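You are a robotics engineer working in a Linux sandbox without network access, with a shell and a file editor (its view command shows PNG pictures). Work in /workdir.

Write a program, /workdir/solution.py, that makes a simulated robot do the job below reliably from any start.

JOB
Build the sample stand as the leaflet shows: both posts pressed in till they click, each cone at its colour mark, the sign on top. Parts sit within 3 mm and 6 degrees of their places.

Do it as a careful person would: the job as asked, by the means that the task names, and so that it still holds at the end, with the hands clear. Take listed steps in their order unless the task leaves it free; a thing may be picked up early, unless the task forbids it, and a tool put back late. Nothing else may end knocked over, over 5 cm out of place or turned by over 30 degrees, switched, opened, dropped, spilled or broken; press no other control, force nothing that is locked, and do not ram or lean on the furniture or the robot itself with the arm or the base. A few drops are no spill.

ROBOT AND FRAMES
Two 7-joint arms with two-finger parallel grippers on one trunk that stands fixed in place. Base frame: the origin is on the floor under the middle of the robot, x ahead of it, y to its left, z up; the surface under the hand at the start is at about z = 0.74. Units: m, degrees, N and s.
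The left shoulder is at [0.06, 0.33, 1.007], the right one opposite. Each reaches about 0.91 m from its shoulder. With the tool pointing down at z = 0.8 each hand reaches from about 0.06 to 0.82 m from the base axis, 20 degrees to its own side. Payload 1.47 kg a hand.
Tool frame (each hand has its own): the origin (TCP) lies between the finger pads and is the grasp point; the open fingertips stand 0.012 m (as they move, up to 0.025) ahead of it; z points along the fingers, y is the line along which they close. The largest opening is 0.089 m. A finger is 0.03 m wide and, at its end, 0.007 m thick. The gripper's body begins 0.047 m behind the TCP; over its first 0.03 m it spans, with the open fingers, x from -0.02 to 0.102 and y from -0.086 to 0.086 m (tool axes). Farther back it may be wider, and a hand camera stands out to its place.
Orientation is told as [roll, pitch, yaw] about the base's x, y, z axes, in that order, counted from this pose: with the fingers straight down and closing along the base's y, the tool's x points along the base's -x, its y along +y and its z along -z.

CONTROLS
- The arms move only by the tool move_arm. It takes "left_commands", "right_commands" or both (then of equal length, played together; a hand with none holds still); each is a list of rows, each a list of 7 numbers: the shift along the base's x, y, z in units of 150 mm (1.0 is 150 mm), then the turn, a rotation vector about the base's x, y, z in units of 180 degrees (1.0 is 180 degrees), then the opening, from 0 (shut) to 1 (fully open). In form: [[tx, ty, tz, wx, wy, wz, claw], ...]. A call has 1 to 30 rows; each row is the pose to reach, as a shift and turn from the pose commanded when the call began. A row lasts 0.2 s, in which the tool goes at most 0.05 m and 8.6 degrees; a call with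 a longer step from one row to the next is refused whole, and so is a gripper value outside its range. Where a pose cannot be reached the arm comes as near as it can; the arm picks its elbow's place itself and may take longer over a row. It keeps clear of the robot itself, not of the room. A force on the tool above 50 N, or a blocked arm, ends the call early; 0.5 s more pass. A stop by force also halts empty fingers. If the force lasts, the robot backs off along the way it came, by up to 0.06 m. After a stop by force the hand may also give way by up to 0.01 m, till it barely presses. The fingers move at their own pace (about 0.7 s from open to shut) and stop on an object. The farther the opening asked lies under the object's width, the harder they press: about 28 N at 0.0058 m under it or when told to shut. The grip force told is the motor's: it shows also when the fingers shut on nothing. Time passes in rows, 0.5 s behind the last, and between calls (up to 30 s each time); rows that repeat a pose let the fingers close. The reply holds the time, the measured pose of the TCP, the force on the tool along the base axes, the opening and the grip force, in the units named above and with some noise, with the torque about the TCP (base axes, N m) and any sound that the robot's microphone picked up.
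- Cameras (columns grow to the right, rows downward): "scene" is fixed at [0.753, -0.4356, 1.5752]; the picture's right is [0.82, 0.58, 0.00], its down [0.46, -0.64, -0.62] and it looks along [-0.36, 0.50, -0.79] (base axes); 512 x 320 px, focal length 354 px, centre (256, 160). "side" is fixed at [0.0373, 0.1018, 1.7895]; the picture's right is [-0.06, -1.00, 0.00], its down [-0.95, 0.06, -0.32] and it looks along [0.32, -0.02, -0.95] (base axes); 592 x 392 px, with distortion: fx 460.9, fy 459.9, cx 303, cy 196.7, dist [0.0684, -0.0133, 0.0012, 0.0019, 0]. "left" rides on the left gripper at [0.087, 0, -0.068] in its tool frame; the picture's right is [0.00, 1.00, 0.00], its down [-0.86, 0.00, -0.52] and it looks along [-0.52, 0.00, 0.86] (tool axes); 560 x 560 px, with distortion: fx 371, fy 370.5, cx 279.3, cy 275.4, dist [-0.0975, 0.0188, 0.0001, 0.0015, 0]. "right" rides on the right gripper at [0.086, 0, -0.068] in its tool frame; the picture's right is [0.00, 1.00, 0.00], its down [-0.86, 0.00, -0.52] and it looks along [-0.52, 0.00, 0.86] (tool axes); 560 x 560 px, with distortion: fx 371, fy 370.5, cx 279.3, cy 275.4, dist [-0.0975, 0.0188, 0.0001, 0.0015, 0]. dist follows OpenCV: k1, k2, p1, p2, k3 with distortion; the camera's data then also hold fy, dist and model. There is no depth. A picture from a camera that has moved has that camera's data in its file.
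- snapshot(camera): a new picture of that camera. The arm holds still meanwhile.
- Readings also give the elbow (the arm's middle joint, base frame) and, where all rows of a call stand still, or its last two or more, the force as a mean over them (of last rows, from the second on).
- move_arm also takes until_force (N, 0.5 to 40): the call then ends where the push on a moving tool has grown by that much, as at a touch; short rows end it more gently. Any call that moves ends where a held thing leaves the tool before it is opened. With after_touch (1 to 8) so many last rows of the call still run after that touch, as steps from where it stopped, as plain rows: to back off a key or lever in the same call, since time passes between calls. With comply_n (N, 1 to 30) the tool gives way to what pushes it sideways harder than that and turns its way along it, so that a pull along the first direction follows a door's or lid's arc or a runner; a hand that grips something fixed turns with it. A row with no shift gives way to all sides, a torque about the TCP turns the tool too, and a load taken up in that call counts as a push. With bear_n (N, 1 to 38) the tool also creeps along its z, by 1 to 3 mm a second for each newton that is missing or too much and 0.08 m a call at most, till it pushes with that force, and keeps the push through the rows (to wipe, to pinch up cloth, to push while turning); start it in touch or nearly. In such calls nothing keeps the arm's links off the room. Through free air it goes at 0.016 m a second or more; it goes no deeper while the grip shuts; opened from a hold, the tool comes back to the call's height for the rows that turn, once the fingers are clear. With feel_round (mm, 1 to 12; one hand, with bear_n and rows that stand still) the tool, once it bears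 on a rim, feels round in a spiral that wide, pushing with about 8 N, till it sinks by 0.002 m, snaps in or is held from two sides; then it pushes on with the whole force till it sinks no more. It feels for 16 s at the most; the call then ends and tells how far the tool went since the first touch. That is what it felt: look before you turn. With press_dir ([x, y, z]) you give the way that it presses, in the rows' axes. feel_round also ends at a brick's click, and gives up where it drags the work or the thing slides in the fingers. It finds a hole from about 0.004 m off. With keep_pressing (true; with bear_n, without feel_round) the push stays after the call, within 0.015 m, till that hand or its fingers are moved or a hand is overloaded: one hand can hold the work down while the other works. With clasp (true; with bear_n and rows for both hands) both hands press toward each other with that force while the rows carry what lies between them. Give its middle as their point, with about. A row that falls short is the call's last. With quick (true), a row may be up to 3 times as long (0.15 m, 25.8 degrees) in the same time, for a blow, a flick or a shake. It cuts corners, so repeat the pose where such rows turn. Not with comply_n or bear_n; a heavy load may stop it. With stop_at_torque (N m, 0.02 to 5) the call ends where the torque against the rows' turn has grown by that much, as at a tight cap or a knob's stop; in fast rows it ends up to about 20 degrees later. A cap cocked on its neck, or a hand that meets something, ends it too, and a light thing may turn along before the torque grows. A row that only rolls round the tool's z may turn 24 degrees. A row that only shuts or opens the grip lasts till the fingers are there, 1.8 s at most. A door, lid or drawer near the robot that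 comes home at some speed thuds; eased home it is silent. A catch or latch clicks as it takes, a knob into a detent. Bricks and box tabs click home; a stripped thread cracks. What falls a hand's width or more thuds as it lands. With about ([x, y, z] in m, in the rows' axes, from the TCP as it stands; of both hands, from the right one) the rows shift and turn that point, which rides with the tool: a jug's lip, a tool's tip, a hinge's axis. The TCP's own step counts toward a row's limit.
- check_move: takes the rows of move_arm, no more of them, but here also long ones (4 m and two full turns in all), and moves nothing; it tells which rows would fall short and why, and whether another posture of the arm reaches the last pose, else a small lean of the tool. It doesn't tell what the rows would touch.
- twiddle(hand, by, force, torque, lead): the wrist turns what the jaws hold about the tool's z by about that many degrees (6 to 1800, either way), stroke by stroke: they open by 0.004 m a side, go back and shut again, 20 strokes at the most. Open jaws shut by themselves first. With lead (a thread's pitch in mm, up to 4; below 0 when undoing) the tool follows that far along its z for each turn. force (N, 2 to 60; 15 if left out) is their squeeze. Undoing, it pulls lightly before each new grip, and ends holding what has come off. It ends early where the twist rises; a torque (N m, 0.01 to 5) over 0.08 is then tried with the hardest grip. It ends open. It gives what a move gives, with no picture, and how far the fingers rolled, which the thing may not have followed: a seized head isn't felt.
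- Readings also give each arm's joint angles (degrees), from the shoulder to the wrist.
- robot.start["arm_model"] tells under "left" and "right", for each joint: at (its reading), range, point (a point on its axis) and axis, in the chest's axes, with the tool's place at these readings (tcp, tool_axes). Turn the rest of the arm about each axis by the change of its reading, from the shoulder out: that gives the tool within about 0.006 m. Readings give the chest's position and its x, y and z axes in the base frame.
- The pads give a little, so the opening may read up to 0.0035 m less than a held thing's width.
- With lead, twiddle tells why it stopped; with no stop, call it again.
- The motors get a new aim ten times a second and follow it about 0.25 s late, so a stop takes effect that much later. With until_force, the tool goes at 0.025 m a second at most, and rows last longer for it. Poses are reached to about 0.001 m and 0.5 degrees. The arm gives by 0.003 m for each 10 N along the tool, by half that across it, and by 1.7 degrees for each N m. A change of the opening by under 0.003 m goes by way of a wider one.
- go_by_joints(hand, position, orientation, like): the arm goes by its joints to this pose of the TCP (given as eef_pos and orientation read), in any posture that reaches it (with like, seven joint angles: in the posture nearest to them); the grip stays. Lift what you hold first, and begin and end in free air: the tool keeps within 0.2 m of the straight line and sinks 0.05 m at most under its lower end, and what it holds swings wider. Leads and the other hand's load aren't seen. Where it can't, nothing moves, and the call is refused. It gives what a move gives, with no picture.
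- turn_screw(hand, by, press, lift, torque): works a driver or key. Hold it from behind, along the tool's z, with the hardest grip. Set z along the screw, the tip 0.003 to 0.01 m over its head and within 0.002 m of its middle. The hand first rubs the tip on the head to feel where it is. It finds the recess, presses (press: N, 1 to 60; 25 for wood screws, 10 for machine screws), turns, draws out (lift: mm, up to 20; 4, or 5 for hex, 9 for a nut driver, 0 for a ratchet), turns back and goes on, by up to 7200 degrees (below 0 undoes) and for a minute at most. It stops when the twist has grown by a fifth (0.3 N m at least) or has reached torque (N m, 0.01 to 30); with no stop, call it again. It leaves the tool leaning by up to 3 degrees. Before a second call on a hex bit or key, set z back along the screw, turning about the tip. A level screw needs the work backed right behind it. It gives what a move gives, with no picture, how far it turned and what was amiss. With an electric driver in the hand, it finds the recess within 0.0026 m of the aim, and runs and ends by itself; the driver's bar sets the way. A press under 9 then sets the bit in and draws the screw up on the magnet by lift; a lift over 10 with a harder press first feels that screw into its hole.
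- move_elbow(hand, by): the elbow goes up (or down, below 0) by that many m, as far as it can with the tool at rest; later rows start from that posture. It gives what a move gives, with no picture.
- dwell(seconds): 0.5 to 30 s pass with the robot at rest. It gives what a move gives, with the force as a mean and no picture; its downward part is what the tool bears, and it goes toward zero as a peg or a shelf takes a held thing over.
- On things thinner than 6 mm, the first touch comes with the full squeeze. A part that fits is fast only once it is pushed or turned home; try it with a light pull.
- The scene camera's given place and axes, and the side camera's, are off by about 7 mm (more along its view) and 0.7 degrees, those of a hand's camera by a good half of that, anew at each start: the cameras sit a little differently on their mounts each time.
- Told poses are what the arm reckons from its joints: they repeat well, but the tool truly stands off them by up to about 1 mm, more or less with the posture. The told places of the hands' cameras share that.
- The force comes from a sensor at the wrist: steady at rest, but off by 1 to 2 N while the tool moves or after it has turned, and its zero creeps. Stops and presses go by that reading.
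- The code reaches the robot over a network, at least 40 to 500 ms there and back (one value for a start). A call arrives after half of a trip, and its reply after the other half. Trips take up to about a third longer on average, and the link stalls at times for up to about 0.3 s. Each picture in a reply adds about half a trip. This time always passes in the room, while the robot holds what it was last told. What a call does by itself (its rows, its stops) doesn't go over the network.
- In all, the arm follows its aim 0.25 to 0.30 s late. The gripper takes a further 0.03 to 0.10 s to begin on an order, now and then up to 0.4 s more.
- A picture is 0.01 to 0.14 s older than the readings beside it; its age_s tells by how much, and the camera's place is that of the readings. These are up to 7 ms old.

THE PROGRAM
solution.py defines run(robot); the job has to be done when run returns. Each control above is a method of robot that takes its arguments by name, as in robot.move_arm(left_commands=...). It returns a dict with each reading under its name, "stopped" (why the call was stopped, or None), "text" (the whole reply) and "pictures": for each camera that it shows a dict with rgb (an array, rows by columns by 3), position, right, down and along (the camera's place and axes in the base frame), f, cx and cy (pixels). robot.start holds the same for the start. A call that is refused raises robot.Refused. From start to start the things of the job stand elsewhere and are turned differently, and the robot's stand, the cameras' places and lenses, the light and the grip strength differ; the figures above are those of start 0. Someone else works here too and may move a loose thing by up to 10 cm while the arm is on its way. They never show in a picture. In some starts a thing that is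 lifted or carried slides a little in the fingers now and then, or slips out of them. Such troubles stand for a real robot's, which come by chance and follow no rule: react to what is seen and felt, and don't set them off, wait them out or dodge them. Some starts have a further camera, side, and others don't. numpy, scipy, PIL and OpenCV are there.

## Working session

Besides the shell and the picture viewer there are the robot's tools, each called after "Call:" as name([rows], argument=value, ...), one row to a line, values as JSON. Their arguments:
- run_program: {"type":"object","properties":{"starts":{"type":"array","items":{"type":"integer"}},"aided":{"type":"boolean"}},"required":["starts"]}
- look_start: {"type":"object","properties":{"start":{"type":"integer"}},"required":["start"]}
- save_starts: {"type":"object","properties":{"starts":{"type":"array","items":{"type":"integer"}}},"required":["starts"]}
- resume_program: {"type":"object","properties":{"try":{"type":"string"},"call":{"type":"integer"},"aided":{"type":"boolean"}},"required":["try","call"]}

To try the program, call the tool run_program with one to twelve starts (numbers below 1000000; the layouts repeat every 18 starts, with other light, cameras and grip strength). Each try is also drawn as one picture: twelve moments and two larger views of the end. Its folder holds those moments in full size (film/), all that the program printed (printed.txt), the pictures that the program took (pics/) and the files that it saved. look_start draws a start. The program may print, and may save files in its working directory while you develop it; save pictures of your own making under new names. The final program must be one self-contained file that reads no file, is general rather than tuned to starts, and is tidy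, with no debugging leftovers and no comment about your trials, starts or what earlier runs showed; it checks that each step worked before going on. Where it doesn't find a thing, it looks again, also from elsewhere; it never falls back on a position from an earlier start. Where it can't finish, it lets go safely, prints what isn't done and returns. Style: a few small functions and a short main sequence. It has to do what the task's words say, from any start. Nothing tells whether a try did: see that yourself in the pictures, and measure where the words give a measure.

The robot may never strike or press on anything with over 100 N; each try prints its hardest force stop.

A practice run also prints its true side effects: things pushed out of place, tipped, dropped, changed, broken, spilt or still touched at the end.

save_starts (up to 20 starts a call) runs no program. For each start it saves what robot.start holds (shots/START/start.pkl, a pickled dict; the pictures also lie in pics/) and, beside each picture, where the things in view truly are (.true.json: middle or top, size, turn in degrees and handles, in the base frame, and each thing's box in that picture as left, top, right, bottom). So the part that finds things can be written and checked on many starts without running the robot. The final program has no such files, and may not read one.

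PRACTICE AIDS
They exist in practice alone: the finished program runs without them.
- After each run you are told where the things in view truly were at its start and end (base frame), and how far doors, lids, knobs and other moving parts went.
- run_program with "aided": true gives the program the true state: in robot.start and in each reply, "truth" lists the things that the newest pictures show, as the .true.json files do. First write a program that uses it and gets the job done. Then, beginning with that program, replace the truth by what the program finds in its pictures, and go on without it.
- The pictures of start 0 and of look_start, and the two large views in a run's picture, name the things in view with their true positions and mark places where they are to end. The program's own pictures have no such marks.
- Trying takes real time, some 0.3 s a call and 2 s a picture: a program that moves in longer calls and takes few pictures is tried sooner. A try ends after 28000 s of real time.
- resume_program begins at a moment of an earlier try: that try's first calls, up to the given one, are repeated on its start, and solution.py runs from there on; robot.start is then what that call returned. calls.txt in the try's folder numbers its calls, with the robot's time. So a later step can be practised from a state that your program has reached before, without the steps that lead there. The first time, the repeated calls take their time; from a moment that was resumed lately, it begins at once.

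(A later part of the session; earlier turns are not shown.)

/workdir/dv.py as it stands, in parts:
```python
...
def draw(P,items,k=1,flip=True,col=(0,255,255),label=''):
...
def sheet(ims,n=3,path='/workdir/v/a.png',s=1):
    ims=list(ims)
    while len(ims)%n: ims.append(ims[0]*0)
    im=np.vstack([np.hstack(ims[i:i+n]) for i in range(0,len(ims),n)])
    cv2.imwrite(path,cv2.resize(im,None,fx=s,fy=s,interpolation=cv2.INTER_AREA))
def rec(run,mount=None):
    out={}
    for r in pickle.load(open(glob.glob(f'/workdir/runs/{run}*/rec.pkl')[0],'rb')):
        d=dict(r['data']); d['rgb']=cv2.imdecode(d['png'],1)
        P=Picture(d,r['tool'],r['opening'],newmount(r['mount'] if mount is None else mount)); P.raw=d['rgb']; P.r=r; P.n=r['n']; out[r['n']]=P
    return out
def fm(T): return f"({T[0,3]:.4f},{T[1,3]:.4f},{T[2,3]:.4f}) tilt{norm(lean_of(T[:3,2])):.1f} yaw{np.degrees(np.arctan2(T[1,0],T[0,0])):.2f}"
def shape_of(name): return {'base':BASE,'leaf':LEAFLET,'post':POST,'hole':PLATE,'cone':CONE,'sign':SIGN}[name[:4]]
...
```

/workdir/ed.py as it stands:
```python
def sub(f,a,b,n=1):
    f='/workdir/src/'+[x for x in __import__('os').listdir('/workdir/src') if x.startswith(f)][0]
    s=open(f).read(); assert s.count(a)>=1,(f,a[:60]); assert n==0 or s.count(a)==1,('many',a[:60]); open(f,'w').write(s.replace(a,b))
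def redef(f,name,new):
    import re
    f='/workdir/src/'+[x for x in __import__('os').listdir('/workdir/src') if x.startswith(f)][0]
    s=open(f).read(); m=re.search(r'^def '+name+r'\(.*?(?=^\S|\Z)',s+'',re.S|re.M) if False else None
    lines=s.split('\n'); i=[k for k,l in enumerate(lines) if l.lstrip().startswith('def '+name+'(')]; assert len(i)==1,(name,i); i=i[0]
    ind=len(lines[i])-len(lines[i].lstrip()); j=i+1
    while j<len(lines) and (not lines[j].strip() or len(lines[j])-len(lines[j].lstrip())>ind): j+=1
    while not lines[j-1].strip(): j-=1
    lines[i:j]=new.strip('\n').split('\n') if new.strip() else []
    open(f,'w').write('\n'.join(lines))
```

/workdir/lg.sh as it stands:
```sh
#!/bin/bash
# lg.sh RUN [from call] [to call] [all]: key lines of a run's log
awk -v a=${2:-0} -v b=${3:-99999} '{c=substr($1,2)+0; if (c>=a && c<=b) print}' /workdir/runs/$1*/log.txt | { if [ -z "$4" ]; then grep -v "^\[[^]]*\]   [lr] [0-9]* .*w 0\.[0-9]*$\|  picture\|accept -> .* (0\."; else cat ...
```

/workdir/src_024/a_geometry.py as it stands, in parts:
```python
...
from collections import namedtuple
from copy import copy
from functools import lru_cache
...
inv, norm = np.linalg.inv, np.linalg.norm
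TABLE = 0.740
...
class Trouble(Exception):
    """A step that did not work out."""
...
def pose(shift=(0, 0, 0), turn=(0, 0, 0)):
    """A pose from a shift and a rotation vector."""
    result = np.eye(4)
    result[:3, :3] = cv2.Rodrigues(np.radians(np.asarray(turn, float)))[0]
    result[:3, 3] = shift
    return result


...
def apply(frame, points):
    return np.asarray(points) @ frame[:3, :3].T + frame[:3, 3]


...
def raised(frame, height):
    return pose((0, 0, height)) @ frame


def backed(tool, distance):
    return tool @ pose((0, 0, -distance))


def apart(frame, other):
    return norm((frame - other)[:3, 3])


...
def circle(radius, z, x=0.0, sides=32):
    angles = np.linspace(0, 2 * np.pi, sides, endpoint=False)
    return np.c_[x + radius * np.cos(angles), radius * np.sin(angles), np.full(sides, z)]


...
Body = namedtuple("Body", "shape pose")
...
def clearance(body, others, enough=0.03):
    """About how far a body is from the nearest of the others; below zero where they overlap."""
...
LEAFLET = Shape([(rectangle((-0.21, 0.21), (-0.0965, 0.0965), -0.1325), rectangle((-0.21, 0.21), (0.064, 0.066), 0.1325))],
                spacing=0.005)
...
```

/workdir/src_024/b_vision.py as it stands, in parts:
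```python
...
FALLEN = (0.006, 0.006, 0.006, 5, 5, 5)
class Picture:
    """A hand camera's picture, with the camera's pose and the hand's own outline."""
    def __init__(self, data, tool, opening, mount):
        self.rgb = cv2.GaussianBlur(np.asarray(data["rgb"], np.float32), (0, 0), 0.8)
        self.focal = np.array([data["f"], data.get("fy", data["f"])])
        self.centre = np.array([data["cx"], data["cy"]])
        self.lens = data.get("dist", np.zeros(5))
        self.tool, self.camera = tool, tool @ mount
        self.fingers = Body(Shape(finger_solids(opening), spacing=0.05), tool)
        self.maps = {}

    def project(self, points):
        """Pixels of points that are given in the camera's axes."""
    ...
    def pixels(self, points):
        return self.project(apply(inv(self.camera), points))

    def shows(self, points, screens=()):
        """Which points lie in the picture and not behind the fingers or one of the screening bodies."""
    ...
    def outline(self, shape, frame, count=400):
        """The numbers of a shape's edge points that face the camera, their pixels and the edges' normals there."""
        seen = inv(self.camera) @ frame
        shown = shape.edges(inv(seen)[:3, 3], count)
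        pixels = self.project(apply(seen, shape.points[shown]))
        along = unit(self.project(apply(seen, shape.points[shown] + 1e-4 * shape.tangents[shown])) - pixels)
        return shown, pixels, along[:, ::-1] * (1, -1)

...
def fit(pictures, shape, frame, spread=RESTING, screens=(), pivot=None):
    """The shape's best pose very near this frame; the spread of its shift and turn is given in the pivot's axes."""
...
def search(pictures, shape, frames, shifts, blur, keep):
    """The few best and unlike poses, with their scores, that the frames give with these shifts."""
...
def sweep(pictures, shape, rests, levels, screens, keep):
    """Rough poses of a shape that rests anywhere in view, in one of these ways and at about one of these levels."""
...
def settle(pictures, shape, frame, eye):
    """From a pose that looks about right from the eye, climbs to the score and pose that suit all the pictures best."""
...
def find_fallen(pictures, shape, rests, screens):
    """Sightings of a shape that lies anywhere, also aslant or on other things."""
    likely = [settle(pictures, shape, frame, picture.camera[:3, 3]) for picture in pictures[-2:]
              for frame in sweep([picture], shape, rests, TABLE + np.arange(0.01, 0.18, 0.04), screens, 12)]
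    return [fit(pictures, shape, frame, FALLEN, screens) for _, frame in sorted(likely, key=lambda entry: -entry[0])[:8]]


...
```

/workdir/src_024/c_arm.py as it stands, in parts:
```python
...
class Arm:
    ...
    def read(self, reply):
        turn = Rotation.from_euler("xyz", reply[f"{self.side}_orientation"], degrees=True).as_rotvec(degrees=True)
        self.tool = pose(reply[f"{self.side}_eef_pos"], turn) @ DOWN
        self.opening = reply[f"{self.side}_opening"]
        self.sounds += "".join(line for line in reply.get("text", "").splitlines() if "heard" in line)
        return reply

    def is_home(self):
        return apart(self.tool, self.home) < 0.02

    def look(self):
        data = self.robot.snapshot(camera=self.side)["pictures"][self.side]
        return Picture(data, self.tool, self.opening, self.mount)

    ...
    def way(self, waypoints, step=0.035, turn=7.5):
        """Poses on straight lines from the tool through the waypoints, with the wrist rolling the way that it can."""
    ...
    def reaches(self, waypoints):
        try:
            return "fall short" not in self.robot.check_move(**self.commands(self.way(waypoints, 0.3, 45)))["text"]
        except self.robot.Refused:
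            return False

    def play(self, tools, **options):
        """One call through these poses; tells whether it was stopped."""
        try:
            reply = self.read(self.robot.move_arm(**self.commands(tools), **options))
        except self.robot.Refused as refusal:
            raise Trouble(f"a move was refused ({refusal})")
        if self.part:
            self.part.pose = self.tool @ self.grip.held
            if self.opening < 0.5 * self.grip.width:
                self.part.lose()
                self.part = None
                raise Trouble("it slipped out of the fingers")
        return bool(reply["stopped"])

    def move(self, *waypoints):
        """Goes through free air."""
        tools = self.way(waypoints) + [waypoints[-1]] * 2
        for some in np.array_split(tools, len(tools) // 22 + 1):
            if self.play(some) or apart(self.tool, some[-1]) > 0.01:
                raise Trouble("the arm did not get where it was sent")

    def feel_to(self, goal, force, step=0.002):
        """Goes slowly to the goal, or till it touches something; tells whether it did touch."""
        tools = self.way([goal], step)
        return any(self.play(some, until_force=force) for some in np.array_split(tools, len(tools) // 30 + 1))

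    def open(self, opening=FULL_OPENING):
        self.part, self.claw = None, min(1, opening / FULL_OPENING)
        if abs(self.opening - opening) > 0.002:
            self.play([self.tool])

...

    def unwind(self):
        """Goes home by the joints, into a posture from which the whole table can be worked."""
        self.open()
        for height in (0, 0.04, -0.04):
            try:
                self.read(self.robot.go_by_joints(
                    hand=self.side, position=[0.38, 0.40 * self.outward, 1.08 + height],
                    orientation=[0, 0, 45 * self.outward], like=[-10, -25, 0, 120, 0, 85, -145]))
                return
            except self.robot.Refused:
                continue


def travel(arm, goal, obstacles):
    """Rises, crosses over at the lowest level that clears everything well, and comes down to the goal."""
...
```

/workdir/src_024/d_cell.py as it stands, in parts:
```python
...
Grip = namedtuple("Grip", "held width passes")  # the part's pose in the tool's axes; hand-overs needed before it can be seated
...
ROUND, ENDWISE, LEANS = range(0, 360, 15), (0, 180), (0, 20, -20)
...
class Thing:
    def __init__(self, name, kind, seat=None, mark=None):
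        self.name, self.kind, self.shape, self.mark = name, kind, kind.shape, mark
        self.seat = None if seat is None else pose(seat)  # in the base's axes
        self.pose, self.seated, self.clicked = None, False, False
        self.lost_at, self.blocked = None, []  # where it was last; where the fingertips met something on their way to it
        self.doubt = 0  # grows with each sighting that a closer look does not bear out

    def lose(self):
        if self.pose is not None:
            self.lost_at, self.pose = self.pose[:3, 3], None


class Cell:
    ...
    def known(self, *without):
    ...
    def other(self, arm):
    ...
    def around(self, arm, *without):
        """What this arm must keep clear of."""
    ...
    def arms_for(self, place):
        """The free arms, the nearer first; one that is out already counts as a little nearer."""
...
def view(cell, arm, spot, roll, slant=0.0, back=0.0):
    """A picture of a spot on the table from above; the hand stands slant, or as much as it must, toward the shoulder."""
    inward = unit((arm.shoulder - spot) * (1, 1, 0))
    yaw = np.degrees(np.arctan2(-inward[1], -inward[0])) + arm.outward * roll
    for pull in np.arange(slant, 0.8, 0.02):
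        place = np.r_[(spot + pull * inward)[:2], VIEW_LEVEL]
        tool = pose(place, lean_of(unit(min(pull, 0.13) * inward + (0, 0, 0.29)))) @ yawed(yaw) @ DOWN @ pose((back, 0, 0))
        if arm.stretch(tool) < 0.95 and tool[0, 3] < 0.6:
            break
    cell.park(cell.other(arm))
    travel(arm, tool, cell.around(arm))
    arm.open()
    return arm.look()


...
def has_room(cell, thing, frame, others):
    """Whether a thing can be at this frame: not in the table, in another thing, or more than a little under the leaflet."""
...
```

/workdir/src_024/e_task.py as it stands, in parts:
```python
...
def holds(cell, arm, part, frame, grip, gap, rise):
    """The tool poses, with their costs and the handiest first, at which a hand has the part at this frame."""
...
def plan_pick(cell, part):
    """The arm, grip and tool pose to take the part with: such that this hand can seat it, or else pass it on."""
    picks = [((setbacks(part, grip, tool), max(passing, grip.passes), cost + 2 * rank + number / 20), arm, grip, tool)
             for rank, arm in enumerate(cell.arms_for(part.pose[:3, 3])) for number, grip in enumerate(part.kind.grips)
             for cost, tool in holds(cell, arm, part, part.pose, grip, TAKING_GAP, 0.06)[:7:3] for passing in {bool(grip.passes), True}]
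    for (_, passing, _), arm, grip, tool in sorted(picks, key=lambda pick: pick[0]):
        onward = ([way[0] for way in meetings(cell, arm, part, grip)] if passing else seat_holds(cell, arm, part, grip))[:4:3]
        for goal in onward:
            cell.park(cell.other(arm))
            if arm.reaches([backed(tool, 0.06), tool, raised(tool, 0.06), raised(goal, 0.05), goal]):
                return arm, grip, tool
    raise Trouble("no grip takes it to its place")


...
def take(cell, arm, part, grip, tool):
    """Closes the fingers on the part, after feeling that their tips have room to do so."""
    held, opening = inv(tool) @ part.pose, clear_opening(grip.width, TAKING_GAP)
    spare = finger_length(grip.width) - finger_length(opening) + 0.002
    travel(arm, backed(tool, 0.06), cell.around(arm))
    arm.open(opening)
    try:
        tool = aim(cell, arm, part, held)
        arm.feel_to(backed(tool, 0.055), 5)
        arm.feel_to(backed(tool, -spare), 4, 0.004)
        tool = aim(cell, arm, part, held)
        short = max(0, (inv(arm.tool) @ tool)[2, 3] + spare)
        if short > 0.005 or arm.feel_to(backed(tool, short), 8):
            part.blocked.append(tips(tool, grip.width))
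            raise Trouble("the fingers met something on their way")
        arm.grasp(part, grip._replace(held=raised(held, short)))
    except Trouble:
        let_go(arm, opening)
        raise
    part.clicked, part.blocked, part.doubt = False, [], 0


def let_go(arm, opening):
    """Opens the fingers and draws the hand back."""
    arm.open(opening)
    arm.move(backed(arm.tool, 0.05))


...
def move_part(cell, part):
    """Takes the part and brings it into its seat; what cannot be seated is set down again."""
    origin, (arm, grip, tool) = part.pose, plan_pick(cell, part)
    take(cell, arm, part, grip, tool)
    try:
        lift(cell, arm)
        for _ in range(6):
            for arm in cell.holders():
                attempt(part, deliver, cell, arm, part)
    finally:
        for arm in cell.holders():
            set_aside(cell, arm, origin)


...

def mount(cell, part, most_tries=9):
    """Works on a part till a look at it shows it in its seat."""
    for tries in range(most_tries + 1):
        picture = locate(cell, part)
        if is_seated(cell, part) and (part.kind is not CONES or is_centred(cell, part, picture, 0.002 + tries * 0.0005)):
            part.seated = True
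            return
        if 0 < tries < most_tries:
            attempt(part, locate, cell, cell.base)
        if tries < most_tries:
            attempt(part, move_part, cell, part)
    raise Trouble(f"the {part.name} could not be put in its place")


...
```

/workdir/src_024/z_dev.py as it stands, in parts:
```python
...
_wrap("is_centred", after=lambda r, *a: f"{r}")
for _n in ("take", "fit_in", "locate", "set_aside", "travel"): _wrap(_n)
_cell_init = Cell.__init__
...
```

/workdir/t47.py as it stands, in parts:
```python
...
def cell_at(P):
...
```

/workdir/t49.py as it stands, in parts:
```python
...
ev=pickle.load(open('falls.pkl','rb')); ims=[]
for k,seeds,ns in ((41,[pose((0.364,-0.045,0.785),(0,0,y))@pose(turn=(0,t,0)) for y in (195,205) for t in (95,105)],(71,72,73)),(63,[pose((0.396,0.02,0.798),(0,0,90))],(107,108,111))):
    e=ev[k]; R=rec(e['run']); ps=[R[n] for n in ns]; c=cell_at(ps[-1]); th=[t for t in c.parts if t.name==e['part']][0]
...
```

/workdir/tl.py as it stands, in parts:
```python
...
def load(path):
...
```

View /workdir/v/a.png

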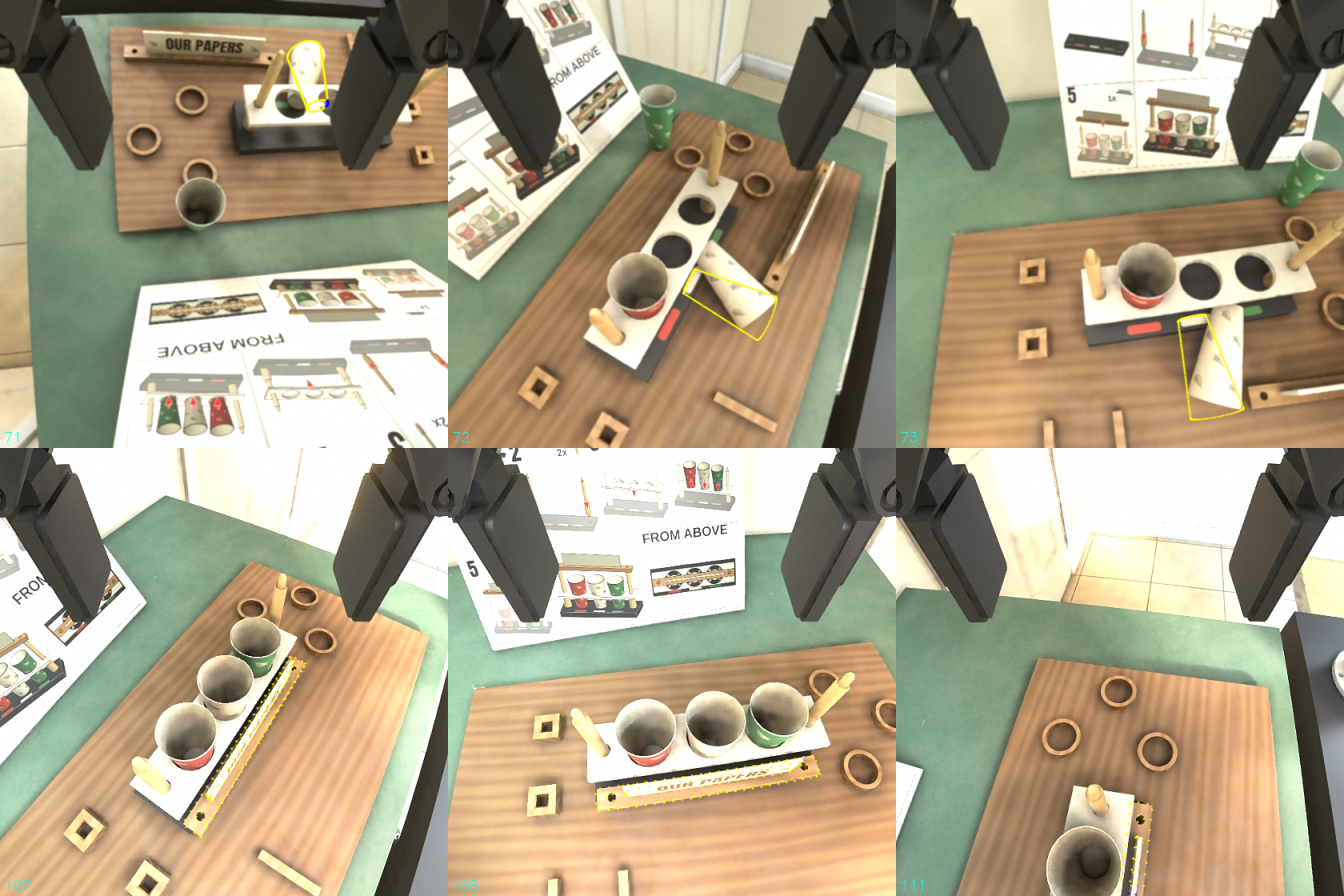

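```bash
cd /workdir && sed -i 's/for y in (195,205)/for y in (155,165)/' t49.py && python t49.py && cat > t50.py <<'E'
"""benchmark of the fallen search: t50.py variant-file part(0/1)"""
from t47 import *
import t47
ev=pickle.load(open('falls.pkl','rb'))
def same(th,A,B):
    if apart(A,B)>0.008: return False
    return abs(A[:3,0]@B[:3,0])>0.98 and A[:3,2]@B[:3,2]>0.9 if th.kind.turns is not ROUND else A[:3,2]@B[:3,2]>0.97
def cases(ks):
    for k in ks:
        e=ev[k]; R=rec(e['run'])
        sets=[e['pics'][:2]] if len(e['pics'])<=3 else [e['pics'][max(0,i-2):i+1] for i in range(1,min(6,len(e['pics'])-1))]
        for ns in sets:
            ps=[R[n] for n in ns if R[n].r['side']==R[ns[-1]].r['side']]
            if len(ps)<2: continue
            c=cell_at(R[min(max(R),ns[-1]+1)]); th=[t for t in c.parts if t.name==e['part']][0]; th.pose=None
            yield k,e,ns,ps,c,th
if __name__=='__main__':
    exec(open(sys.argv[1]).read()); ks=eval(sys.argv[2]); ok=0; n=0; T0=time.time()
    for k,e,ns,ps,c,th in cases(ks):
        others=c.known(th); t0=time.time(); lying=int(abs(e['T'][2,2])<0.75)
        S=sorted([s for s in find_fallen(ps,th.shape,th.kind.rests[lying],others) if s.views>1.1 and has_room(c,th,s.pose,others)],key=lambda s:-s.share)
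        good=[s for s in S if same(th,s.pose,e['T'])]; bad=[s for s in S if not same(th,s.pose,e['T'])]
        r=bool(good) and good[0].share>0.58 and S[0] is good[0]; ok+=r; n+=1
        print(k,th.name,ns,'OK ' if r else '-- ',good and f'{good[0].share:.2f}/{good[0].views:.1f}','bad',bad and f'{bad[0].share:.2f}',f'{time.time()-t0:.0f}s',flush=True)
    print('total',ok,n,round(time.time()-T0))
E
echo "" > v0.py
HARD='[2,3,6,7,9,10,11,15,16,17,19,20,22,25,28,29,32,35,38,39,40,41,42,44,45,46,48,49,50,51,52,53,55,56,57,59,61,63]'; echo $HARD > hard.txt
export OMP_NUM_THREADS=1 OPENBLAS_NUM_THREADS=1; (python t50.py v0.py "$HARD[0::2]" > b0a.txt & python t50.py v0.py "$HARD[1::2]" > b0b.txt; wait); cat b0a.txt b0b.txt | grep -v OK
```

```text
(0.3636,-0.0458,0.7846) tilt96.8 yaw22.79 0.88 2.1 True
(0.3636,-0.0457,0.7846) tilt96.9 yaw-57.86 0.88 2.2 True
(0.3636,-0.0458,0.7845) tilt96.7 yaw46.61 0.88 2.2 True
(0.3636,-0.0458,0.7846) tilt96.8 yaw-91.46 0.88 2.2 True
(0.3636,-0.0458,0.7845) tilt96.7 yaw-21.04 0.88 2.2 True
(0.3636,-0.0457,0.7847) tilt97.2 yaw-25.56 0.87 2.2 True
(0.3636,-0.0457,0.7846) tilt96.9 yaw-14.58 0.88 2.2 True
(0.3638,-0.0457,0.7849) tilt97.5 yaw-17.40 0.89 2.1 True
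(0.3955,0.0200,0.8011) tilt0.4 yaw90.30 0.71 2.2 True
(0.3956,0.0194,0.8000) tilt0.3 yaw90.25 0.76 2.2 True
28 post 1 [19, 20] --  [] bad 0.44 14s
48 cone 3 [50, 51, 52] --  [] bad 0.54 3s
total 21 23 247
15 sign [83, 84] --  [] bad 0.41 16s
17 post 2 [25, 26] --  [] bad [] 14s
17 post 2 [25, 26, 27] --  [] bad 0.40 15s
17 post 2 [26, 27, 28] --  [] bad 0.47 15s
41 cone 2 [69, 70] --  [] bad 0.59 9s
41 cone 2 [69, 70, 71] --  [] bad 0.36 9s
41 cone 2 [70, 71, 72] --  [] bad 0.47 9s
41 cone 2 [71, 72, 73] --  [] bad 0.40 9s
41 cone 2 [72, 73, 74] --  [] bad [] 9s
63 sign [104, 105, 106] --  [] bad 0.26 10s
63 sign [105, 106, 107] --  [] bad 0.37 10s
63 sign [106, 107, 108] --  [] bad 0.33 10s
total 19 31 380
```

```bash
cd /workdir && cat > v1.py <<'E'
_near=Picture.nearness
def without(self, things):
    rest = copy(self); rest.maps = {}
    rest.explained = np.zeros(self.rgb.shape[:2], np.uint8)
    for thing in things:
        if thing.shape is LEAFLET:
            cv2.fillConvexPoly(rest.explained, cv2.convexHull(np.int32(self.pixels(apply(thing.pose, thing.shape.cloud)).clip(-4000, 4000))), 1)
        else:
            for px in np.int32(self.outline(thing.shape, thing.pose, 2000)[1].clip(-99,999)):
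                cv2.circle(rest.explained, px.tolist(), 2, 1, -1)
    return rest
Picture.without=without; Picture.explained=0
def nearness(self, blur):
    if blur not in self.maps:
        tone = 60 * np.sqrt(self.rgb + 10)
        dx, dy = cv2.Sobel(tone, -1, 1, 0), cv2.Sobel(tone, -1, 0, 1)
        edges = (cv2.Canny(np.int16(dx), np.int16(dy), 40, 80, L2gradient=True) > 0) & (self.explained == 0)
        doubled = np.sum((dx + 1j * dy) ** 2, 2)
        maps = []
        for k in range(8):
            aligned = edges & (abs(np.angle(doubled * np.exp(-1j * k * np.pi / 4))) < 0.65)
            near = np.exp(-(cv2.distanceTransform(np.uint8(~aligned), cv2.DIST_L2, 3) / blur) ** 2)
            maps.append(np.pad(near - 0.6 * cv2.blur(near, (51, 51)), 1))
        self.maps[blur] = np.array(maps)
    return self.maps[blur]
Picture.nearness=nearness
def find_fallen(pictures, shape, rests, screens):
    plain=[p.without(screens) for p in pictures]
    likely = [settle(plain, shape, frame, picture.camera[:3, 3]) for picture in plain[-2:]
              for frame in sweep([picture], shape, rests, TABLE + np.arange(0.01, 0.18, 0.04), screens, 12)]
    return [fit(pictures, shape, frame, FALLEN, screens) for _, frame in sorted(likely, key=lambda entry: -entry[0])[:8]]
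E
cat > bm.sh <<'E'
#!/bin/bash
cd /workdir; HARD=${2:-$(cat hard.txt)}; export OMP_NUM_THREADS=1 OPENBLAS_NUM_THREADS=1
python t50.py $1.py "$HARD[0::2]" > b_$1a.txt 2>&1 & python t50.py $1.py "$HARD[1::2]" > b_$1b.txt 2>&1; wait; cat b_$1a.txt b_$1b.txt | grep -v OK
E
chmod +x bm.sh; ./bm.sh v1
```

```text
6 cone 2 [55, 56] --  0.54/1.3 bad 0.36 3s
11 post 2 [47, 48] --  [] bad 0.54 17s
28 post 1 [19, 20] --  [] bad 0.24 18s
48 cone 3 [50, 51, 52] --  [] bad 0.46 4s
48 cone 3 [51, 52, 53] --  [] bad 0.53 4s
61 cone 2 [72, 73, 74] --  [] bad 0.47 11s
total 17 23 272
<string>:22: RuntimeWarning: overflow encountered in square
15 sign [83, 84] --  [] bad 0.41 18s
41 cone 2 [72, 73, 74] --  [] bad 0.39 11s
63 sign [104, 105] --  0.41/1.8 bad 0.22 11s
63 sign [104, 105, 106] --  [] bad 0.21 11s
63 sign [105, 106, 107] --  [] bad 0.34 11s
63 sign [107, 108, 109] --  [] bad 0.25 12s
total 25 31 418
```

```bash
cd /workdir && cat > t51.py <<'E'
from t50 import *
exec(open(sys.argv[1]).read())
for k,e,ns,ps,c,th in cases(eval(sys.argv[2])):
    others=c.known(th); lying=int(abs(e['T'][2,2])<0.75); plain=[p.without(others) for p in ps]; T=e['T']; out=[]
    for name,some in [(str(p.n),[p]) for p in plain[-2:]]+[('all',plain)]:
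        fr=sweep(some,th.shape,th.kind.rests[lying],TABLE+np.arange(0.01,0.18,0.04),others,40); P=some[-1]
        la=th.shape.long_axis; ends=th.shape.points[[th.shape.points[:,la].argmin(),th.shape.points[:,la].argmax()]]*np.eye(3)[la]
        def d(F):
            a,b=P.pixels(apply(F,ends)),P.pixels(apply(T,ends)); return min(norm(a-b,axis=1).max(),norm(a[::-1]-b,axis=1).max())
        near=[i for i,F in enumerate(fr) if d(F)<30]; res=[]
        for i in near[:3]:
            sc,F=settle(plain,th.shape,fr[i],P.camera[:3,3]); s=fit(ps,th.shape,F,FALLEN,others); res.append(f"{i}:{d(fr[i]):.0f}px,dz{(fr[i]-T)[2,3]*1e3:.0f}>{sc:.2f}{'Y' if same(th,s.pose,T) else 'n'}")
        out.append(f"{name} vis{P.shows(apply(T,th.shape.cloud),others).mean():.1f} "+' '.join(res))
    print(k,th.name,ns,f'true {search(plain,th.shape,[T],np.zeros((1,3)),2.5,1)[0][0]:.2f} |',' | '.join(out),flush=True)
E
export OMP_NUM_THREADS=1 OPENBLAS_NUM_THREADS=1; (python t51.py v1.py "[6,11,28,48,61]" > d1.txt 2>&1 & python t51.py v1.py "[15,41,63]" > d2.txt 2>&1; wait); cat d1.txt d2.txt
```

```text
6 cone 2 [55, 56] true 0.59 | 55 vis0.5 0:10px,dz17>0.55n 8:20px,dz57>0.57Y | 56 vis0.4 4:29px,dz57>0.42n | all vis0.4 0:10px,dz17>0.63Y 28:29px,dz57>0.42n
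11 post 2 [47, 48] true 0.51 | 47 vis1.0 0:4px,dz-2>0.52n 3:18px,dz38>0.48n 5:6px,dz-2>0.39n | 48 vis1.0  | all vis1.0 26:3px,dz-2>0.54Y
28 post 1 [19, 20] true 0.73 | 19 vis0.7 10:25px,dz-15>0.48n | 20 vis1.0 25:21px,dz25>0.75Y | all vis1.0 4:21px,dz25>0.75Y 8:17px,dz25>0.53n 19:29px,dz-15>0.76Y
28 post 1 [19, 20, 21] true 0.95 | 20 vis1.0 23:21px,dz25>0.95Y | 21 vis1.0 4:19px,dz25>0.97Y 16:2px,dz-15>0.92Y | all vis1.0 7:22px,dz-15>0.95Y 15:24px,dz25>0.98Y
48 cone 3 [50, 51] true 0.64 | 50 vis0.6 7:28px,dz54>0.51n | 51 vis0.5  | all vis0.5 
48 cone 3 [50, 51, 52] true 0.83 | 51 vis0.5  | 52 vis0.5  | all vis0.5 
48 cone 3 [51, 52, 53] true 0.76 | 52 vis0.5  | 53 vis0.6  | all vis0.6 
61 cone 2 [72, 73] true 0.82 | 72 vis1.0 0:4px,dz-10>0.82Y 35:15px,dz30>0.84Y | 73 vis1.0 14:10px,dz-10>0.81Y | all vis1.0 1:7px,dz-10>0.83Y 36:15px,dz-10>0.56n
61 cone 2 [72, 73, 74] true 0.85 | 73 vis1.0 14:10px,dz-10>0.77Y | 74 vis0.4  | all vis0.4 1:14px,dz-10>0.78Y 7:10px,dz-10>0.86Y
15 sign [83, 84] true 0.78 | 83 vis1.0 22:6px,dz-3>0.73Y 25:28px,dz37>0.79Y | 84 vis1.0  | all vis1.0 0:6px,dz-3>0.87Y 11:17px,dz-3>0.64n 23:24px,dz37>0.85Y
41 cone 2 [69, 70] true 0.86 | 69 vis1.0 10:9px,dz-13>0.87Y 12:15px,dz-13>0.52n 18:6px,dz27>0.87Y | 70 vis0.9  | all vis0.9 3:7px,dz-13>0.88Y
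41 cone 2 [69, 70, 71] true 1.03 | 70 vis0.9  | 71 vis0.7 2:10px,dz-13>1.01Y 19:13px,dz-13>1.04Y | all vis0.7 3:13px,dz-13>1.04Y 19:11px,dz-13>0.54n 33:10px,dz-13>1.01Y
41 cone 2 [70, 71, 72] true 0.95 | 71 vis0.7 2:10px,dz-13>0.91Y 17:13px,dz-13>0.94Y | 72 vis1.0 29:9px,dz-13>0.91Y | all vis1.0 6:16px,dz-13>0.96Y
41 cone 2 [71, 72, 73] true 1.02 | 72 vis1.0 28:9px,dz-13>1.01Y | 73 vis1.0 5:14px,dz-13>0.55n 8:13px,dz-13>1.01Y 17:15px,dz27>0.56n | all vis1.0 2:12px,dz-13>1.00Y 12:25px,dz-13>0.50n 23:19px,dz-13>0.51n
41 cone 2 [72, 73, 74] true 0.94 | 73 vis1.0 6:14px,dz-13>0.67n 8:13px,dz-13>0.63n 18:15px,dz27>0.67n | 74 vis0.8 32:7px,dz-13>0.92Y | all vis0.8 4:5px,dz-13>0.95Y 38:16px,dz-13>0.56n
63 sign [104, 105] true 0.45 | 104 vis1.0 5:18px,dz18>0.50Y | 105 vis0.6  | all vis0.6 16:18px,dz18>0.51Y
63 sign [104, 105, 106] true 0.43 | 105 vis0.6  | 106 vis0.1  | all vis0.1 
63 sign [105, 106, 107] true 0.48 | 106 vis0.1  | 107 vis1.0 0:11px,dz18>0.50n 3:12px,dz-22>0.48n | all vis1.0 
63 sign [106, 107, 108] true 0.65 | 107 vis1.0 0:11px,dz18>0.68Y 3:12px,dz-22>0.56n | 108 vis1.0 14:12px,dz-22>0.57n | all vis1.0 
63 sign [107, 108, 109] true 0.71 | 108 vis1.0 14:12px,dz-22>0.57n | 109 vis0.4  | all vis0.4 7:13px,dz-22>0.75Y 16:11px,dz18>0.75Y
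```

```bash
cd /workdir && cp v1.py v2.py && cat >> v2.py <<'E'
def unlike(ranked, keep):
    best=[]
    for score, frame in sorted(ranked, key=lambda entry: -entry[0]):
        if len(best) < keep and all(apart(frame, other) > 0.012 or norm(frame - other) > 0.4 for _, other in best):
            best.append((score, frame))
    return best
def find_fallen(pictures, shape, rests, screens):
    plain=[p.without(screens) for p in pictures]
    likely = [settle(plain, shape, frame, some[-1].camera[:3, 3]) for some in (plain, plain[-1:], plain[-2:-1])
              for frame in sweep(some, shape, rests, TABLE + np.arange(0.01, 0.18, 0.04), screens, 20)]
    return [fit(pictures, shape, frame, FALLEN, screens) for _, frame in sorted(likely, key=lambda entry: -entry[0])[:12]]
E
timeout 570 ./bm.sh v2 "[6,11,28,48,61,15,41,63,17,2]"
```

```text
total 14 14 521
11 post 2 [47, 48] --  [] bad 0.54 39s
48 cone 3 [50, 51, 52] --  [] bad 0.46 9s
48 cone 3 [51, 52, 53] --  [] bad 0.53 9s
63 sign [104, 105] --  0.41/1.8 bad 0.17 26s
63 sign [104, 105, 106] --  [] bad 0.24 35s
63 sign [105, 106, 107] --  [] bad 0.22 35s
total 5 11 317
```

```bash
cd /workdir && python - <<'E'
from ed import *
sub('b','''        self.maps = {}

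    def project''','''        self.maps, self.explained = {}, np.zeros(self.rgb.shape[:2], np.uint8)

    def without(self, bodies):
        """This picture for a search that leaves out the outlines of these bodies and the leaflet's drawings."""
        rest = copy(self)
        rest.maps, rest.explained = {}, np.zeros_like(self.explained)
        for body in bodies:
            pixels = np.int32(self.outline(body.shape, body.pose, 2000)[1].clip(-4000, 4000))
            for pixel in pixels.tolist():
                cv2.circle(rest.explained, pixel, 2, 1, -1)
            if body.shape is LEAFLET and len(pixels):
                cv2.fillConvexPoly(rest.explained, cv2.convexHull(pixels), 1)
        return rest

    def project''')
sub('b','''L2gradient=True) > 0
''','''L2gradient=True) > 255 * self.explained
''')
sub('b','''np.exp(-(cv2.distanceTransform(np.uint8(~aligned), cv2.DIST_L2, 3) / blur) ** 2)''','''np.exp(-(cv2.distanceTransform(np.uint8(~aligned), cv2.DIST_L2, 3).clip(0, 50) / blur) ** 2)''')
redef('b','find_fallen','''
def find_fallen(pictures, shape, rests, screens):
    """Sightings of a shape that lies anywhere, also aslant or on other things."""
    plain = [picture.without(screens) for picture in pictures]
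    likely = [settle(plain, shape, frame, some[-1].camera[:3, 3]) for some in (plain, plain[-1:], plain[-2:-1])
              for frame in sweep(some, shape, rests, TABLE + np.arange(0.01, 0.18, 0.04), screens, 20)]
    return [fit(pictures, shape, frame, FALLEN, screens) for _, frame in sorted(likely, key=lambda entry: -entry[0])[:12]]
''')
E
cat > t52.py <<'E'
from dv import *
ims=[]
for run,name,ns in (('024_start27','post 2',(26,27,29)),('024_start31','cone 3',(87,88,90))):
    R=rec(run)
    for n in ns:
        P=R[n]; T=[T for m in range(n,n+4) for a,T,s in R[m].r['known'] if a==name][0]
        ims.append(draw(P,[(shape_of(name),T)],1,label=f'{run} {n}')); print(run,n,fm(T),T[:3,2].round(2))
sheet(ims,3,s=0.8)
E
python t52.py; W=170 ./lg.sh 024_start31 322 375 all | grep -v "accept\|picture\|track -> [SB]" | head -70
```

```text
024_start27 26 (0.3330,0.0215,0.7625) tilt92.8 yaw91.26 [ 0.01 -1.   -0.05]
024_start27 27 (0.3330,0.0215,0.7625) tilt92.8 yaw91.26 [ 0.01 -1.   -0.05]
024_start27 29 (0.3334,0.0212,0.7625) tilt92.8 yaw91.28 [ 0.01 -1.   -0.05]
024_start31 87 (0.3829,-0.2413,0.7727) tilt83.8 yaw74.80 [0.26 0.96 0.11]
024_start31 88 (0.3829,-0.2413,0.7727) tilt83.8 yaw74.80 [0.26 0.96 0.11]
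024_start31 90 (0.3832,-0.2415,0.7727) tilt83.8 yaw74.80 [0.26 0.96 0.11]
[322]   r 14  [0.4419, -0.2461, 1.0503] [0.1, -0.1, 175.2] F [0.0, -0.1, 0.1] w 0.0887
[323] track -> CONE (0.3824,-0.2414,0.7727) tilt83.8 yaw74.8 share 0.84 views 1.0
[323] is_seated -> False [ 149.3 -102.7  -49.6]
[324]   r 14  [0.4339, -0.1156, 1.0498] [-0.1, -0.2, -88.4] F [0.5, -0.1, -0.1] w 0.0887
[325]   r 13  [0.4274, -0.0147, 1.0501] [-0.1, 0.0, -15.1] F [-0.1, -0.3, 0.2] w 0.0887
[326] track -> CONE (0.3832,-0.2415,0.7727) tilt83.8 yaw74.8 share 0.92 views 0.9
[327] plan_pick -> right grip 53 (0.4003,-0.1926,0.7914) tilt14.9 yaw-103.8
[328]   r 20  [0.4154, -0.1965, 0.8496] [-14.7, 0.4, -103.6] F [0.1, 0.2, 0.2] w 0.0887
[329]   r 1  [0.4153, -0.1965, 0.8497] [-14.7, 0.4, -103.6] F [0.0, 0.1, 0.0] w 0.0728
[330] track -> CONE (0.3822,-0.2424,0.7729) tilt83.8 yaw74.8 share 0.89 views 1.0
[331]   r 3 uf5 [0.412, -0.1976, 0.8442] [-15.3, 0.5, -104.1] F [0.0, 0.0, 0.0] w 0.0728
[332]   r 16 uf4 [0.3998, -0.193, 0.7918] [-14.6, 0.4, -103.5] F [0.2, 0.3, 0.0] w 0.0728 STOP 16 (right hand): the force on the tool change
[333] track -> CONE (0.3825,-0.2428,0.7731) tilt83.7 yaw74.8 share 0.82 views 1.0
[334]   r 4  [0.4117, -0.1962, 0.8405] [-14.7, 0.4, -103.5] F [-0.1, 0.2, -0.1] w 0.0728
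[334] take TROUBLE the fingers met something on their way
[335]   r 16  [0.3334, -0.2091, 1.0497] [0.0, 0.2, -35.0] F [0.2, -0.3, 0.0] w 0.0728
[336]   r 1  [0.3334, -0.2091, 1.0497] [0.0, 0.2, -35.0] F [0.0, -0.1, -0.1] w 0.0887
[337] track -> CONE (0.3826,-0.2422,0.7731) tilt83.7 yaw74.8 share 0.90 views 1.0
[337] is_seated -> False [ 150.1 -102.6  -49.3]
[338]   r 11  [0.4273, -0.0143, 1.0496] [0.0, 0.2, -14.8] F [0.0, -0.3, 0.3] w 0.0887
[339] track -> CONE (0.3827,-0.2412,0.7729) tilt83.7 yaw74.8 share 0.94 views 0.9
[340] plan_pick -> right grip 45 (0.3992,-0.2162,0.7921) tilt36.0 yaw-112.7
[341]   r 12  [0.4236, -0.1546, 0.9589] [-8.3, 20.3, -73.0] F [-0.2, 0.2, 0.1] w 0.0887
[342]   r 11  [0.4219, -0.2428, 0.8404] [-31.7, 18.4, -112.6] F [0.1, 0.2, -0.2] w 0.0887
[343]   r 1  [0.4219, -0.2428, 0.8405] [-31.7, 18.4, -112.6] F [0.0, 0.1, -0.3] w 0.0728
[344] track -> CONE (0.3826,-0.2416,0.7729) tilt83.7 yaw74.8 share 0.91 views 1.0
[345]   r 3 uf5 [0.42, -0.2408, 0.8369] [-31.8, 18.4, -112.6] F [-0.2, -0.1, 0.1] w 0.0728
[346]   r 16 uf4 [0.3996, -0.2164, 0.7917] [-31.7, 18.3, -112.6] F [-0.1, 0.3, 1.4] w 0.0728 STOP 16 (right hand): the force on the tool change
[347] track -> CONE (0.3825,-0.2421,0.7729) tilt83.7 yaw74.8 share 0.86 views 0.9
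[348]   r 4  [0.4181, -0.2394, 0.8325] [-31.3, 18.2, -113.0] F [0.0, -0.3, 0.1] w 0.0728
[348] take TROUBLE the fingers met something on their way
[349]   r 19  [0.3337, -0.2075, 1.0493] [-0.1, 0.0, -34.6] F [0.1, -0.1, 0.3] w 0.0728
[350]   r 1  [0.3338, -0.2075, 1.0492] [-0.1, 0.0, -34.6] F [0.4, -0.3, 0.1] w 0.0887
[351] track -> CONE (0.3827,-0.2418,0.7729) tilt83.7 yaw74.8 share 0.90 views 1.0
[351] is_seated -> False [ 149.7 -102.4  -49.4]
[352]   r 11  [0.4264, -0.0143, 1.0498] [0.0, 0.0, -14.7] F [0.0, -0.1, 0.2] w 0.0887
[353] track -> CONE (0.3832,-0.2412,0.7728) tilt83.7 yaw74.8 share 0.93 views 0.9
[354] plan_pick -> right grip 59 (0.4032,-0.2067,0.7948) tilt45.6 yaw-121.8
[355]   r 13  [0.4224, -0.1538, 0.9579] [-3.0, 27.1, -73.6] F [0.1, -0.1, 0.3] w 0.0887
[356]   r 12  [0.4195, -0.2464, 0.8374] [-35.2, 30.7, -121.5] F [0.2, 0.0, 0.1] w 0.0887
[357]   r 1  [0.4194, -0.2463, 0.8375] [-35.2, 30.7, -121.5] F [0.2, -0.2, 0.0] w 0.0728
[358] track -> CONE (0.3824,-0.2412,0.7730) tilt83.7 yaw74.9 share 0.91 views 1.0
[359]   r 3 uf5 [0.4182, -0.2435, 0.8333] [-35.4, 31.0, -122.1] F [0.0, 0.3, -0.1] w 0.0728
[360]   r 16 uf4 [0.4027, -0.2072, 0.7949] [-35.3, 30.9, -121.6] F [-0.1, -1.0, 1.7] w 0.0728 STOP 16 (right hand): the force on the tool change
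[361] track -> CONE (0.3830,-0.2417,0.7726) tilt83.7 yaw74.7 share 0.81 views 0.8
[362]   r 4  [0.4157, -0.2399, 0.8307] [-35.4, 30.9, -121.6] F [0.0, -0.3, 0.2] w 0.0728
[362] take TROUBLE the fingers met something on their way
[363]   r 21  [0.334, -0.2071, 1.0498] [-0.1, -0.1, -34.7] F [0.1, -0.1, 0.1] w 0.0728
[364]   r 1  [0.334, -0.2071, 1.0498] [-0.1, -0.1, -34.7] F [0.3, -0.1, 0.1] w 0.0887
[365] track -> CONE (0.3829,-0.2418,0.7726) tilt83.7 yaw74.7 share 0.89 views 1.0
[365] is_seated -> False [ 149.8 -102.3  -49.7]
[366]   r 11  [0.4266, -0.0147, 1.0498] [0.0, 0.0, -14.5] F [0.0, -0.3, 0.2] w 0.0887
[367] track -> CONE (0.3827,-0.2417,0.7725) tilt83.7 yaw74.7 share 0.93 views 0.9
[368] plan_pick -> right grip 53 (0.3997,-0.1928,0.7913) tilt14.9 yaw-103.8
[369]   r 20  [0.4149, -0.1971, 0.8497] [-15.0, 0.5, -103.9] F [-0.1, 0.1, 0.1] w 0.0887
[370]   r 1  [0.4148, -0.1971, 0.8498] [-15.0, 0.6, -103.9] F [0.0, 0.0, 0.1] w 0.0728
[371] track -> CONE (0.3824,-0.2422,0.7727) tilt83.7 yaw74.7 share 0.88 views 1.0
[372]   r 3 uf5 [0.4129, -0.1977, 0.8443] [-15.1, 0.5, -103.9] F [0.0, -0.1, 0.0] w 0.0728
[373]   r 16 uf4 [0.3997, -0.1925, 0.7917] [-14.5, 0.4, -103.9] F [-0.5, -0.1, 1.0] w 0.0728 STOP 16 (right hand): the force on the tool change
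[374] track -> CONE (0.3821,-0.2426,0.7730) tilt83.7 yaw74.6 share 0.82 views 1.0
[375]   r 4  [0.4116, -0.1965, 0.8397] [-14.6, 0.4, -103.9] F [0.1, 0.1, -0.2] w 0.0728
[375] take TROUBLE the fingers met something on their way
```

View /workdir/v/a.png

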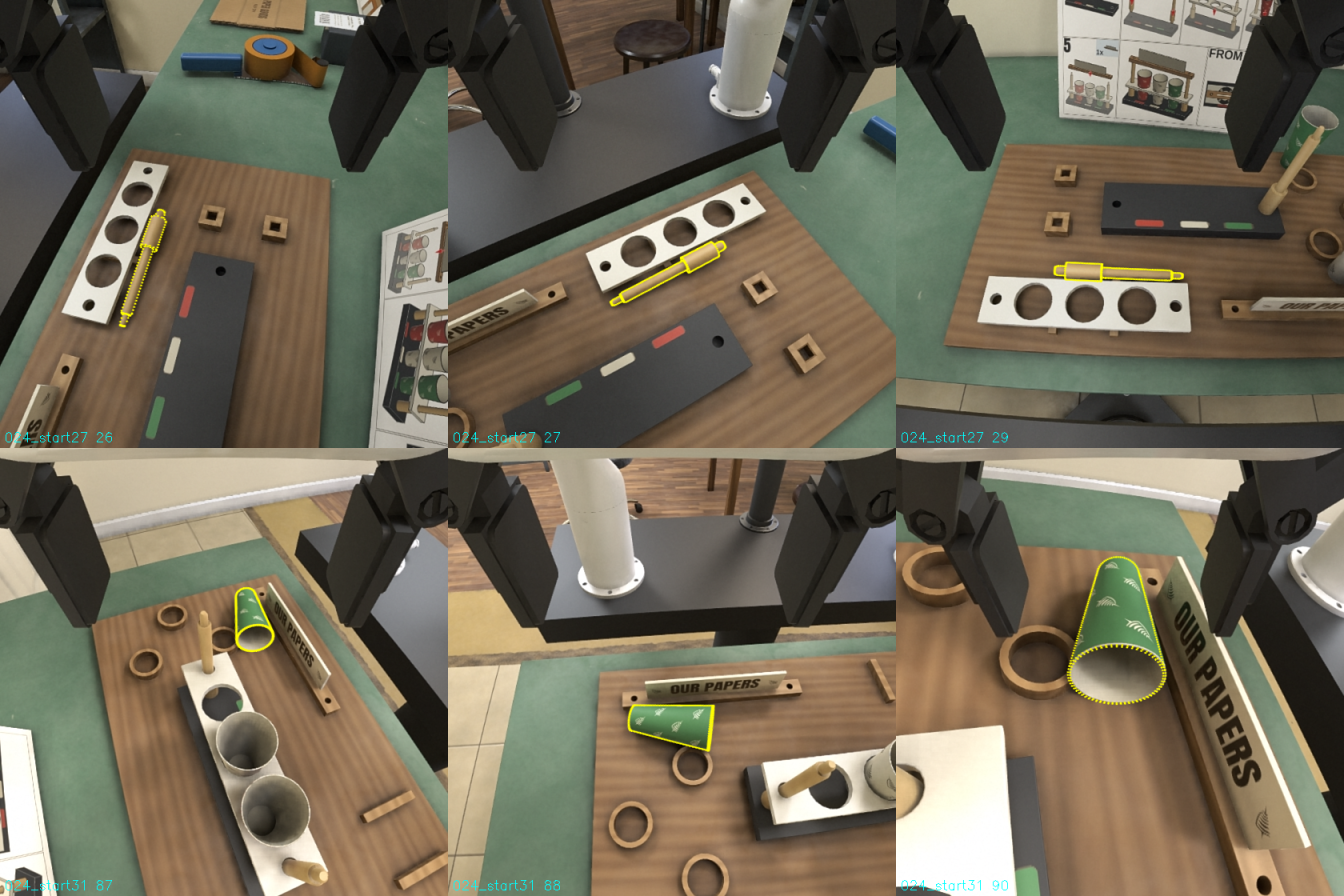

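```bash
cd /workdir && python - <<'E'
from ed import *
sub('c','''            if self.opening < 0.5 * self.grip.width:
                self.part.lose()
                self.part = None
                raise''','''            if self.opening < 0.5 * self.grip.width:
                self.part.lose()
                self.open(self.grip.width + 0.005)
                raise''')
redef('c','unwind','''
    def unwind(self):
        """Rises and goes aside by the joints, into a posture from which the whole table can be worked."""
        if self.tool[2, 3] < 1:
            self.feel_to(raised(self.tool, 1.05 - self.tool[2, 3]), 10, 0.005)
        self.open()
        for height in (0, 0.04, -0.04):
            with suppress(self.robot.Refused):
                return self.read(self.robot.go_by_joints(
                    hand=self.side, position=[0.38, 0.40 * self.outward, 1.08 + height],
                    orientation=[0, 0, 45 * self.outward], like=[-10, -25, 0, 120, 0, 85, -145]))
''')
sub('a','from copy import copy','from contextlib import suppress\nfrom copy import copy')
sub('d','''    cell.park(cell.other(arm))
    travel(arm, tool, cell.around(arm))
    arm.open()
    return arm.look()''','''    cell.park(cell.other(arm))
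    cell.send(arm, tool)
    arm.open()
    return arm.look()''')
redef('d','park','''
    def send(self, arm, goal):
        """Brings a hand to a pose high over the table; an empty one that does not get there starts anew from aside."""
        try:
            travel(arm, goal, self.around(arm))
        except Trouble:
            if arm.part:
                raise
            arm.unwind()
            travel(arm, goal, self.around(arm))

    def park(self, arm):
        if not arm.is_home():
            self.send(arm, arm.home)
''')
sub('d','''        self.doubt = 0  #''','''        self.drawn = 0  # how often it has been drawn into the open
        self.doubt = 0  #''')
sub('e','''    """The arm, grip and tool pose to take the part with: such that this hand can seat it, or else pass it on."""''',
'''    """The arm, grip and tool pose to take the part with, such that this hand can seat it or pass it on; else None."""''')
sub('e','''                return arm, grip, tool
    raise Trouble("no grip takes it to its place")
''','''                return arm, grip, tool
''')
sub('e','if short > 0.005 or','if short > 0.005 + 0.002 * len(part.blocked) or')
sub('e','''def let_go(arm, opening):''','''def draw_out(cell, part):
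    """Draws a part that the fingers cannot get round into the open, with the shut fingertips on top of it."""
    shifts = sorted(circle(0.04, 0, sides=12),
                    key=lambda shift: -clearance(Body(part.shape, pose(shift / 2) @ part.pose), cell.known(part)))
    shift, part.drawn, part.blocked = pose(shifts[2 * part.drawn % 8]), part.drawn + 1, []
    touches = [(cost + 2 * rank, arm, tool) for rank, arm in enumerate(cell.arms_for(part.pose[:3, 3]))
               for grip in part.kind.grips if grip.passes
               for cost, tool in holds(cell, arm, part, part.pose, Grip(raised(grip.held, grip.width / 2 + 0.013), 0, 0), 0, 0.06)]
    for _, arm, tool in sorted(touches, key=lambda touch: touch[0]):
        cell.park(cell.other(arm))
        if clearance(hand(shift @ tool, 0), cell.known(part)) > 0.002 and arm.reaches([backed(tool, 0.06), tool, shift @ tool]):
            travel(arm, backed(tool, 0.06), cell.around(arm))
            arm.open(0)
            if arm.feel_to(backed(tool, -0.04), 3, 0.003):
                arm.play([arm.tool] * 3 + arm.way([shift @ arm.tool], 0.003), bear_n=4, comply_n=12)
            return arm.move(backed(arm.tool, 0.06))
    raise Trouble("the fingers cannot get at it")


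def let_go(arm, opening):''')
sub('e','''    origin, (arm, grip, tool) = part.pose, plan_pick(cell, part)
    take(cell, arm, part, grip, tool)
''','''    origin, pick = part.pose, plan_pick(cell, part)
    if pick is None or len(part.blocked) > 2:
        return draw_out(cell, part)
    arm, grip, tool = pick
    take(cell, arm, part, grip, tool)
''')
sub('e','most_tries=9','most_tries=12')
sub('z','''for _n in ("take",''','''for _n in ("draw_out", "take",''')
E
grep -n "DROP" runs/024_start27/log.txt; W=120 ./lg.sh 024_start27 73 84 all | grep -v "accept\|track"; python res.py 024_start27 82
```

```text
152:[73 192s cpu36] DROP post 2 0.72 (0.4355,0.0286,0.8738) tilt0.0 yaw0.1
[73] DROP post 2 0.72 (0.4355,0.0286,0.8738) yaw0.1
[74]   l 7  [0.436, 0.0295, 0.9227] [-0.1, -0.6, 60.2] F [-0.1, -0.2, -0.2] w 0.0
[75]   l 1  [0.436, 0.0295, 0.9227] [-0.1, -0.6, 60.2] F [0.1, -0.1, -0.2] w 0.0
[75] travel TROUBLE it slipped out of the fingers
[75] fit_in TROUBLE it slipped out of the fingers
[76]   l 11  [0.3766, 0.0176, 1.0502] [0.2, 0.2, 11.2] F [-1.2, 0.8, 0.9] w 0.0
[77]   l 1  [0.3767, 0.0177, 1.0502] [0.2, 0.2, 11.2] F [-0.9, 0.7, 0.6] w 0.0888
[78]   picture 25
[79]   l 17  [0.448, -0.0299, 1.0499] [-0.3, 0.0, 101.4] F [0.6, -0.6, -0.6] w 0.0888
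[80]   picture 26
[81]   l 11  [0.3862, -0.0066, 1.0497] [-0.1, 0.1, 151.5] F [0.9, -1.1, -1.0] w 0.0888
[82]   picture 27
[82] is_seated -> False [   7.  -102.8  -77.4]
[83]   l 12  [0.3798, -0.0486, 1.0507] [0.0, -0.1, 69.4] F [0.1, 0.0, -0.2] w 0.0888
[84]   l 12  [0.3766, -0.0809, 1.0496] [0.0, 0.0, 2.6] F [-1.3, 0.9, 0.9] w 0.0888
1306 solution.py
picture 28 [('post 1', True)]
```

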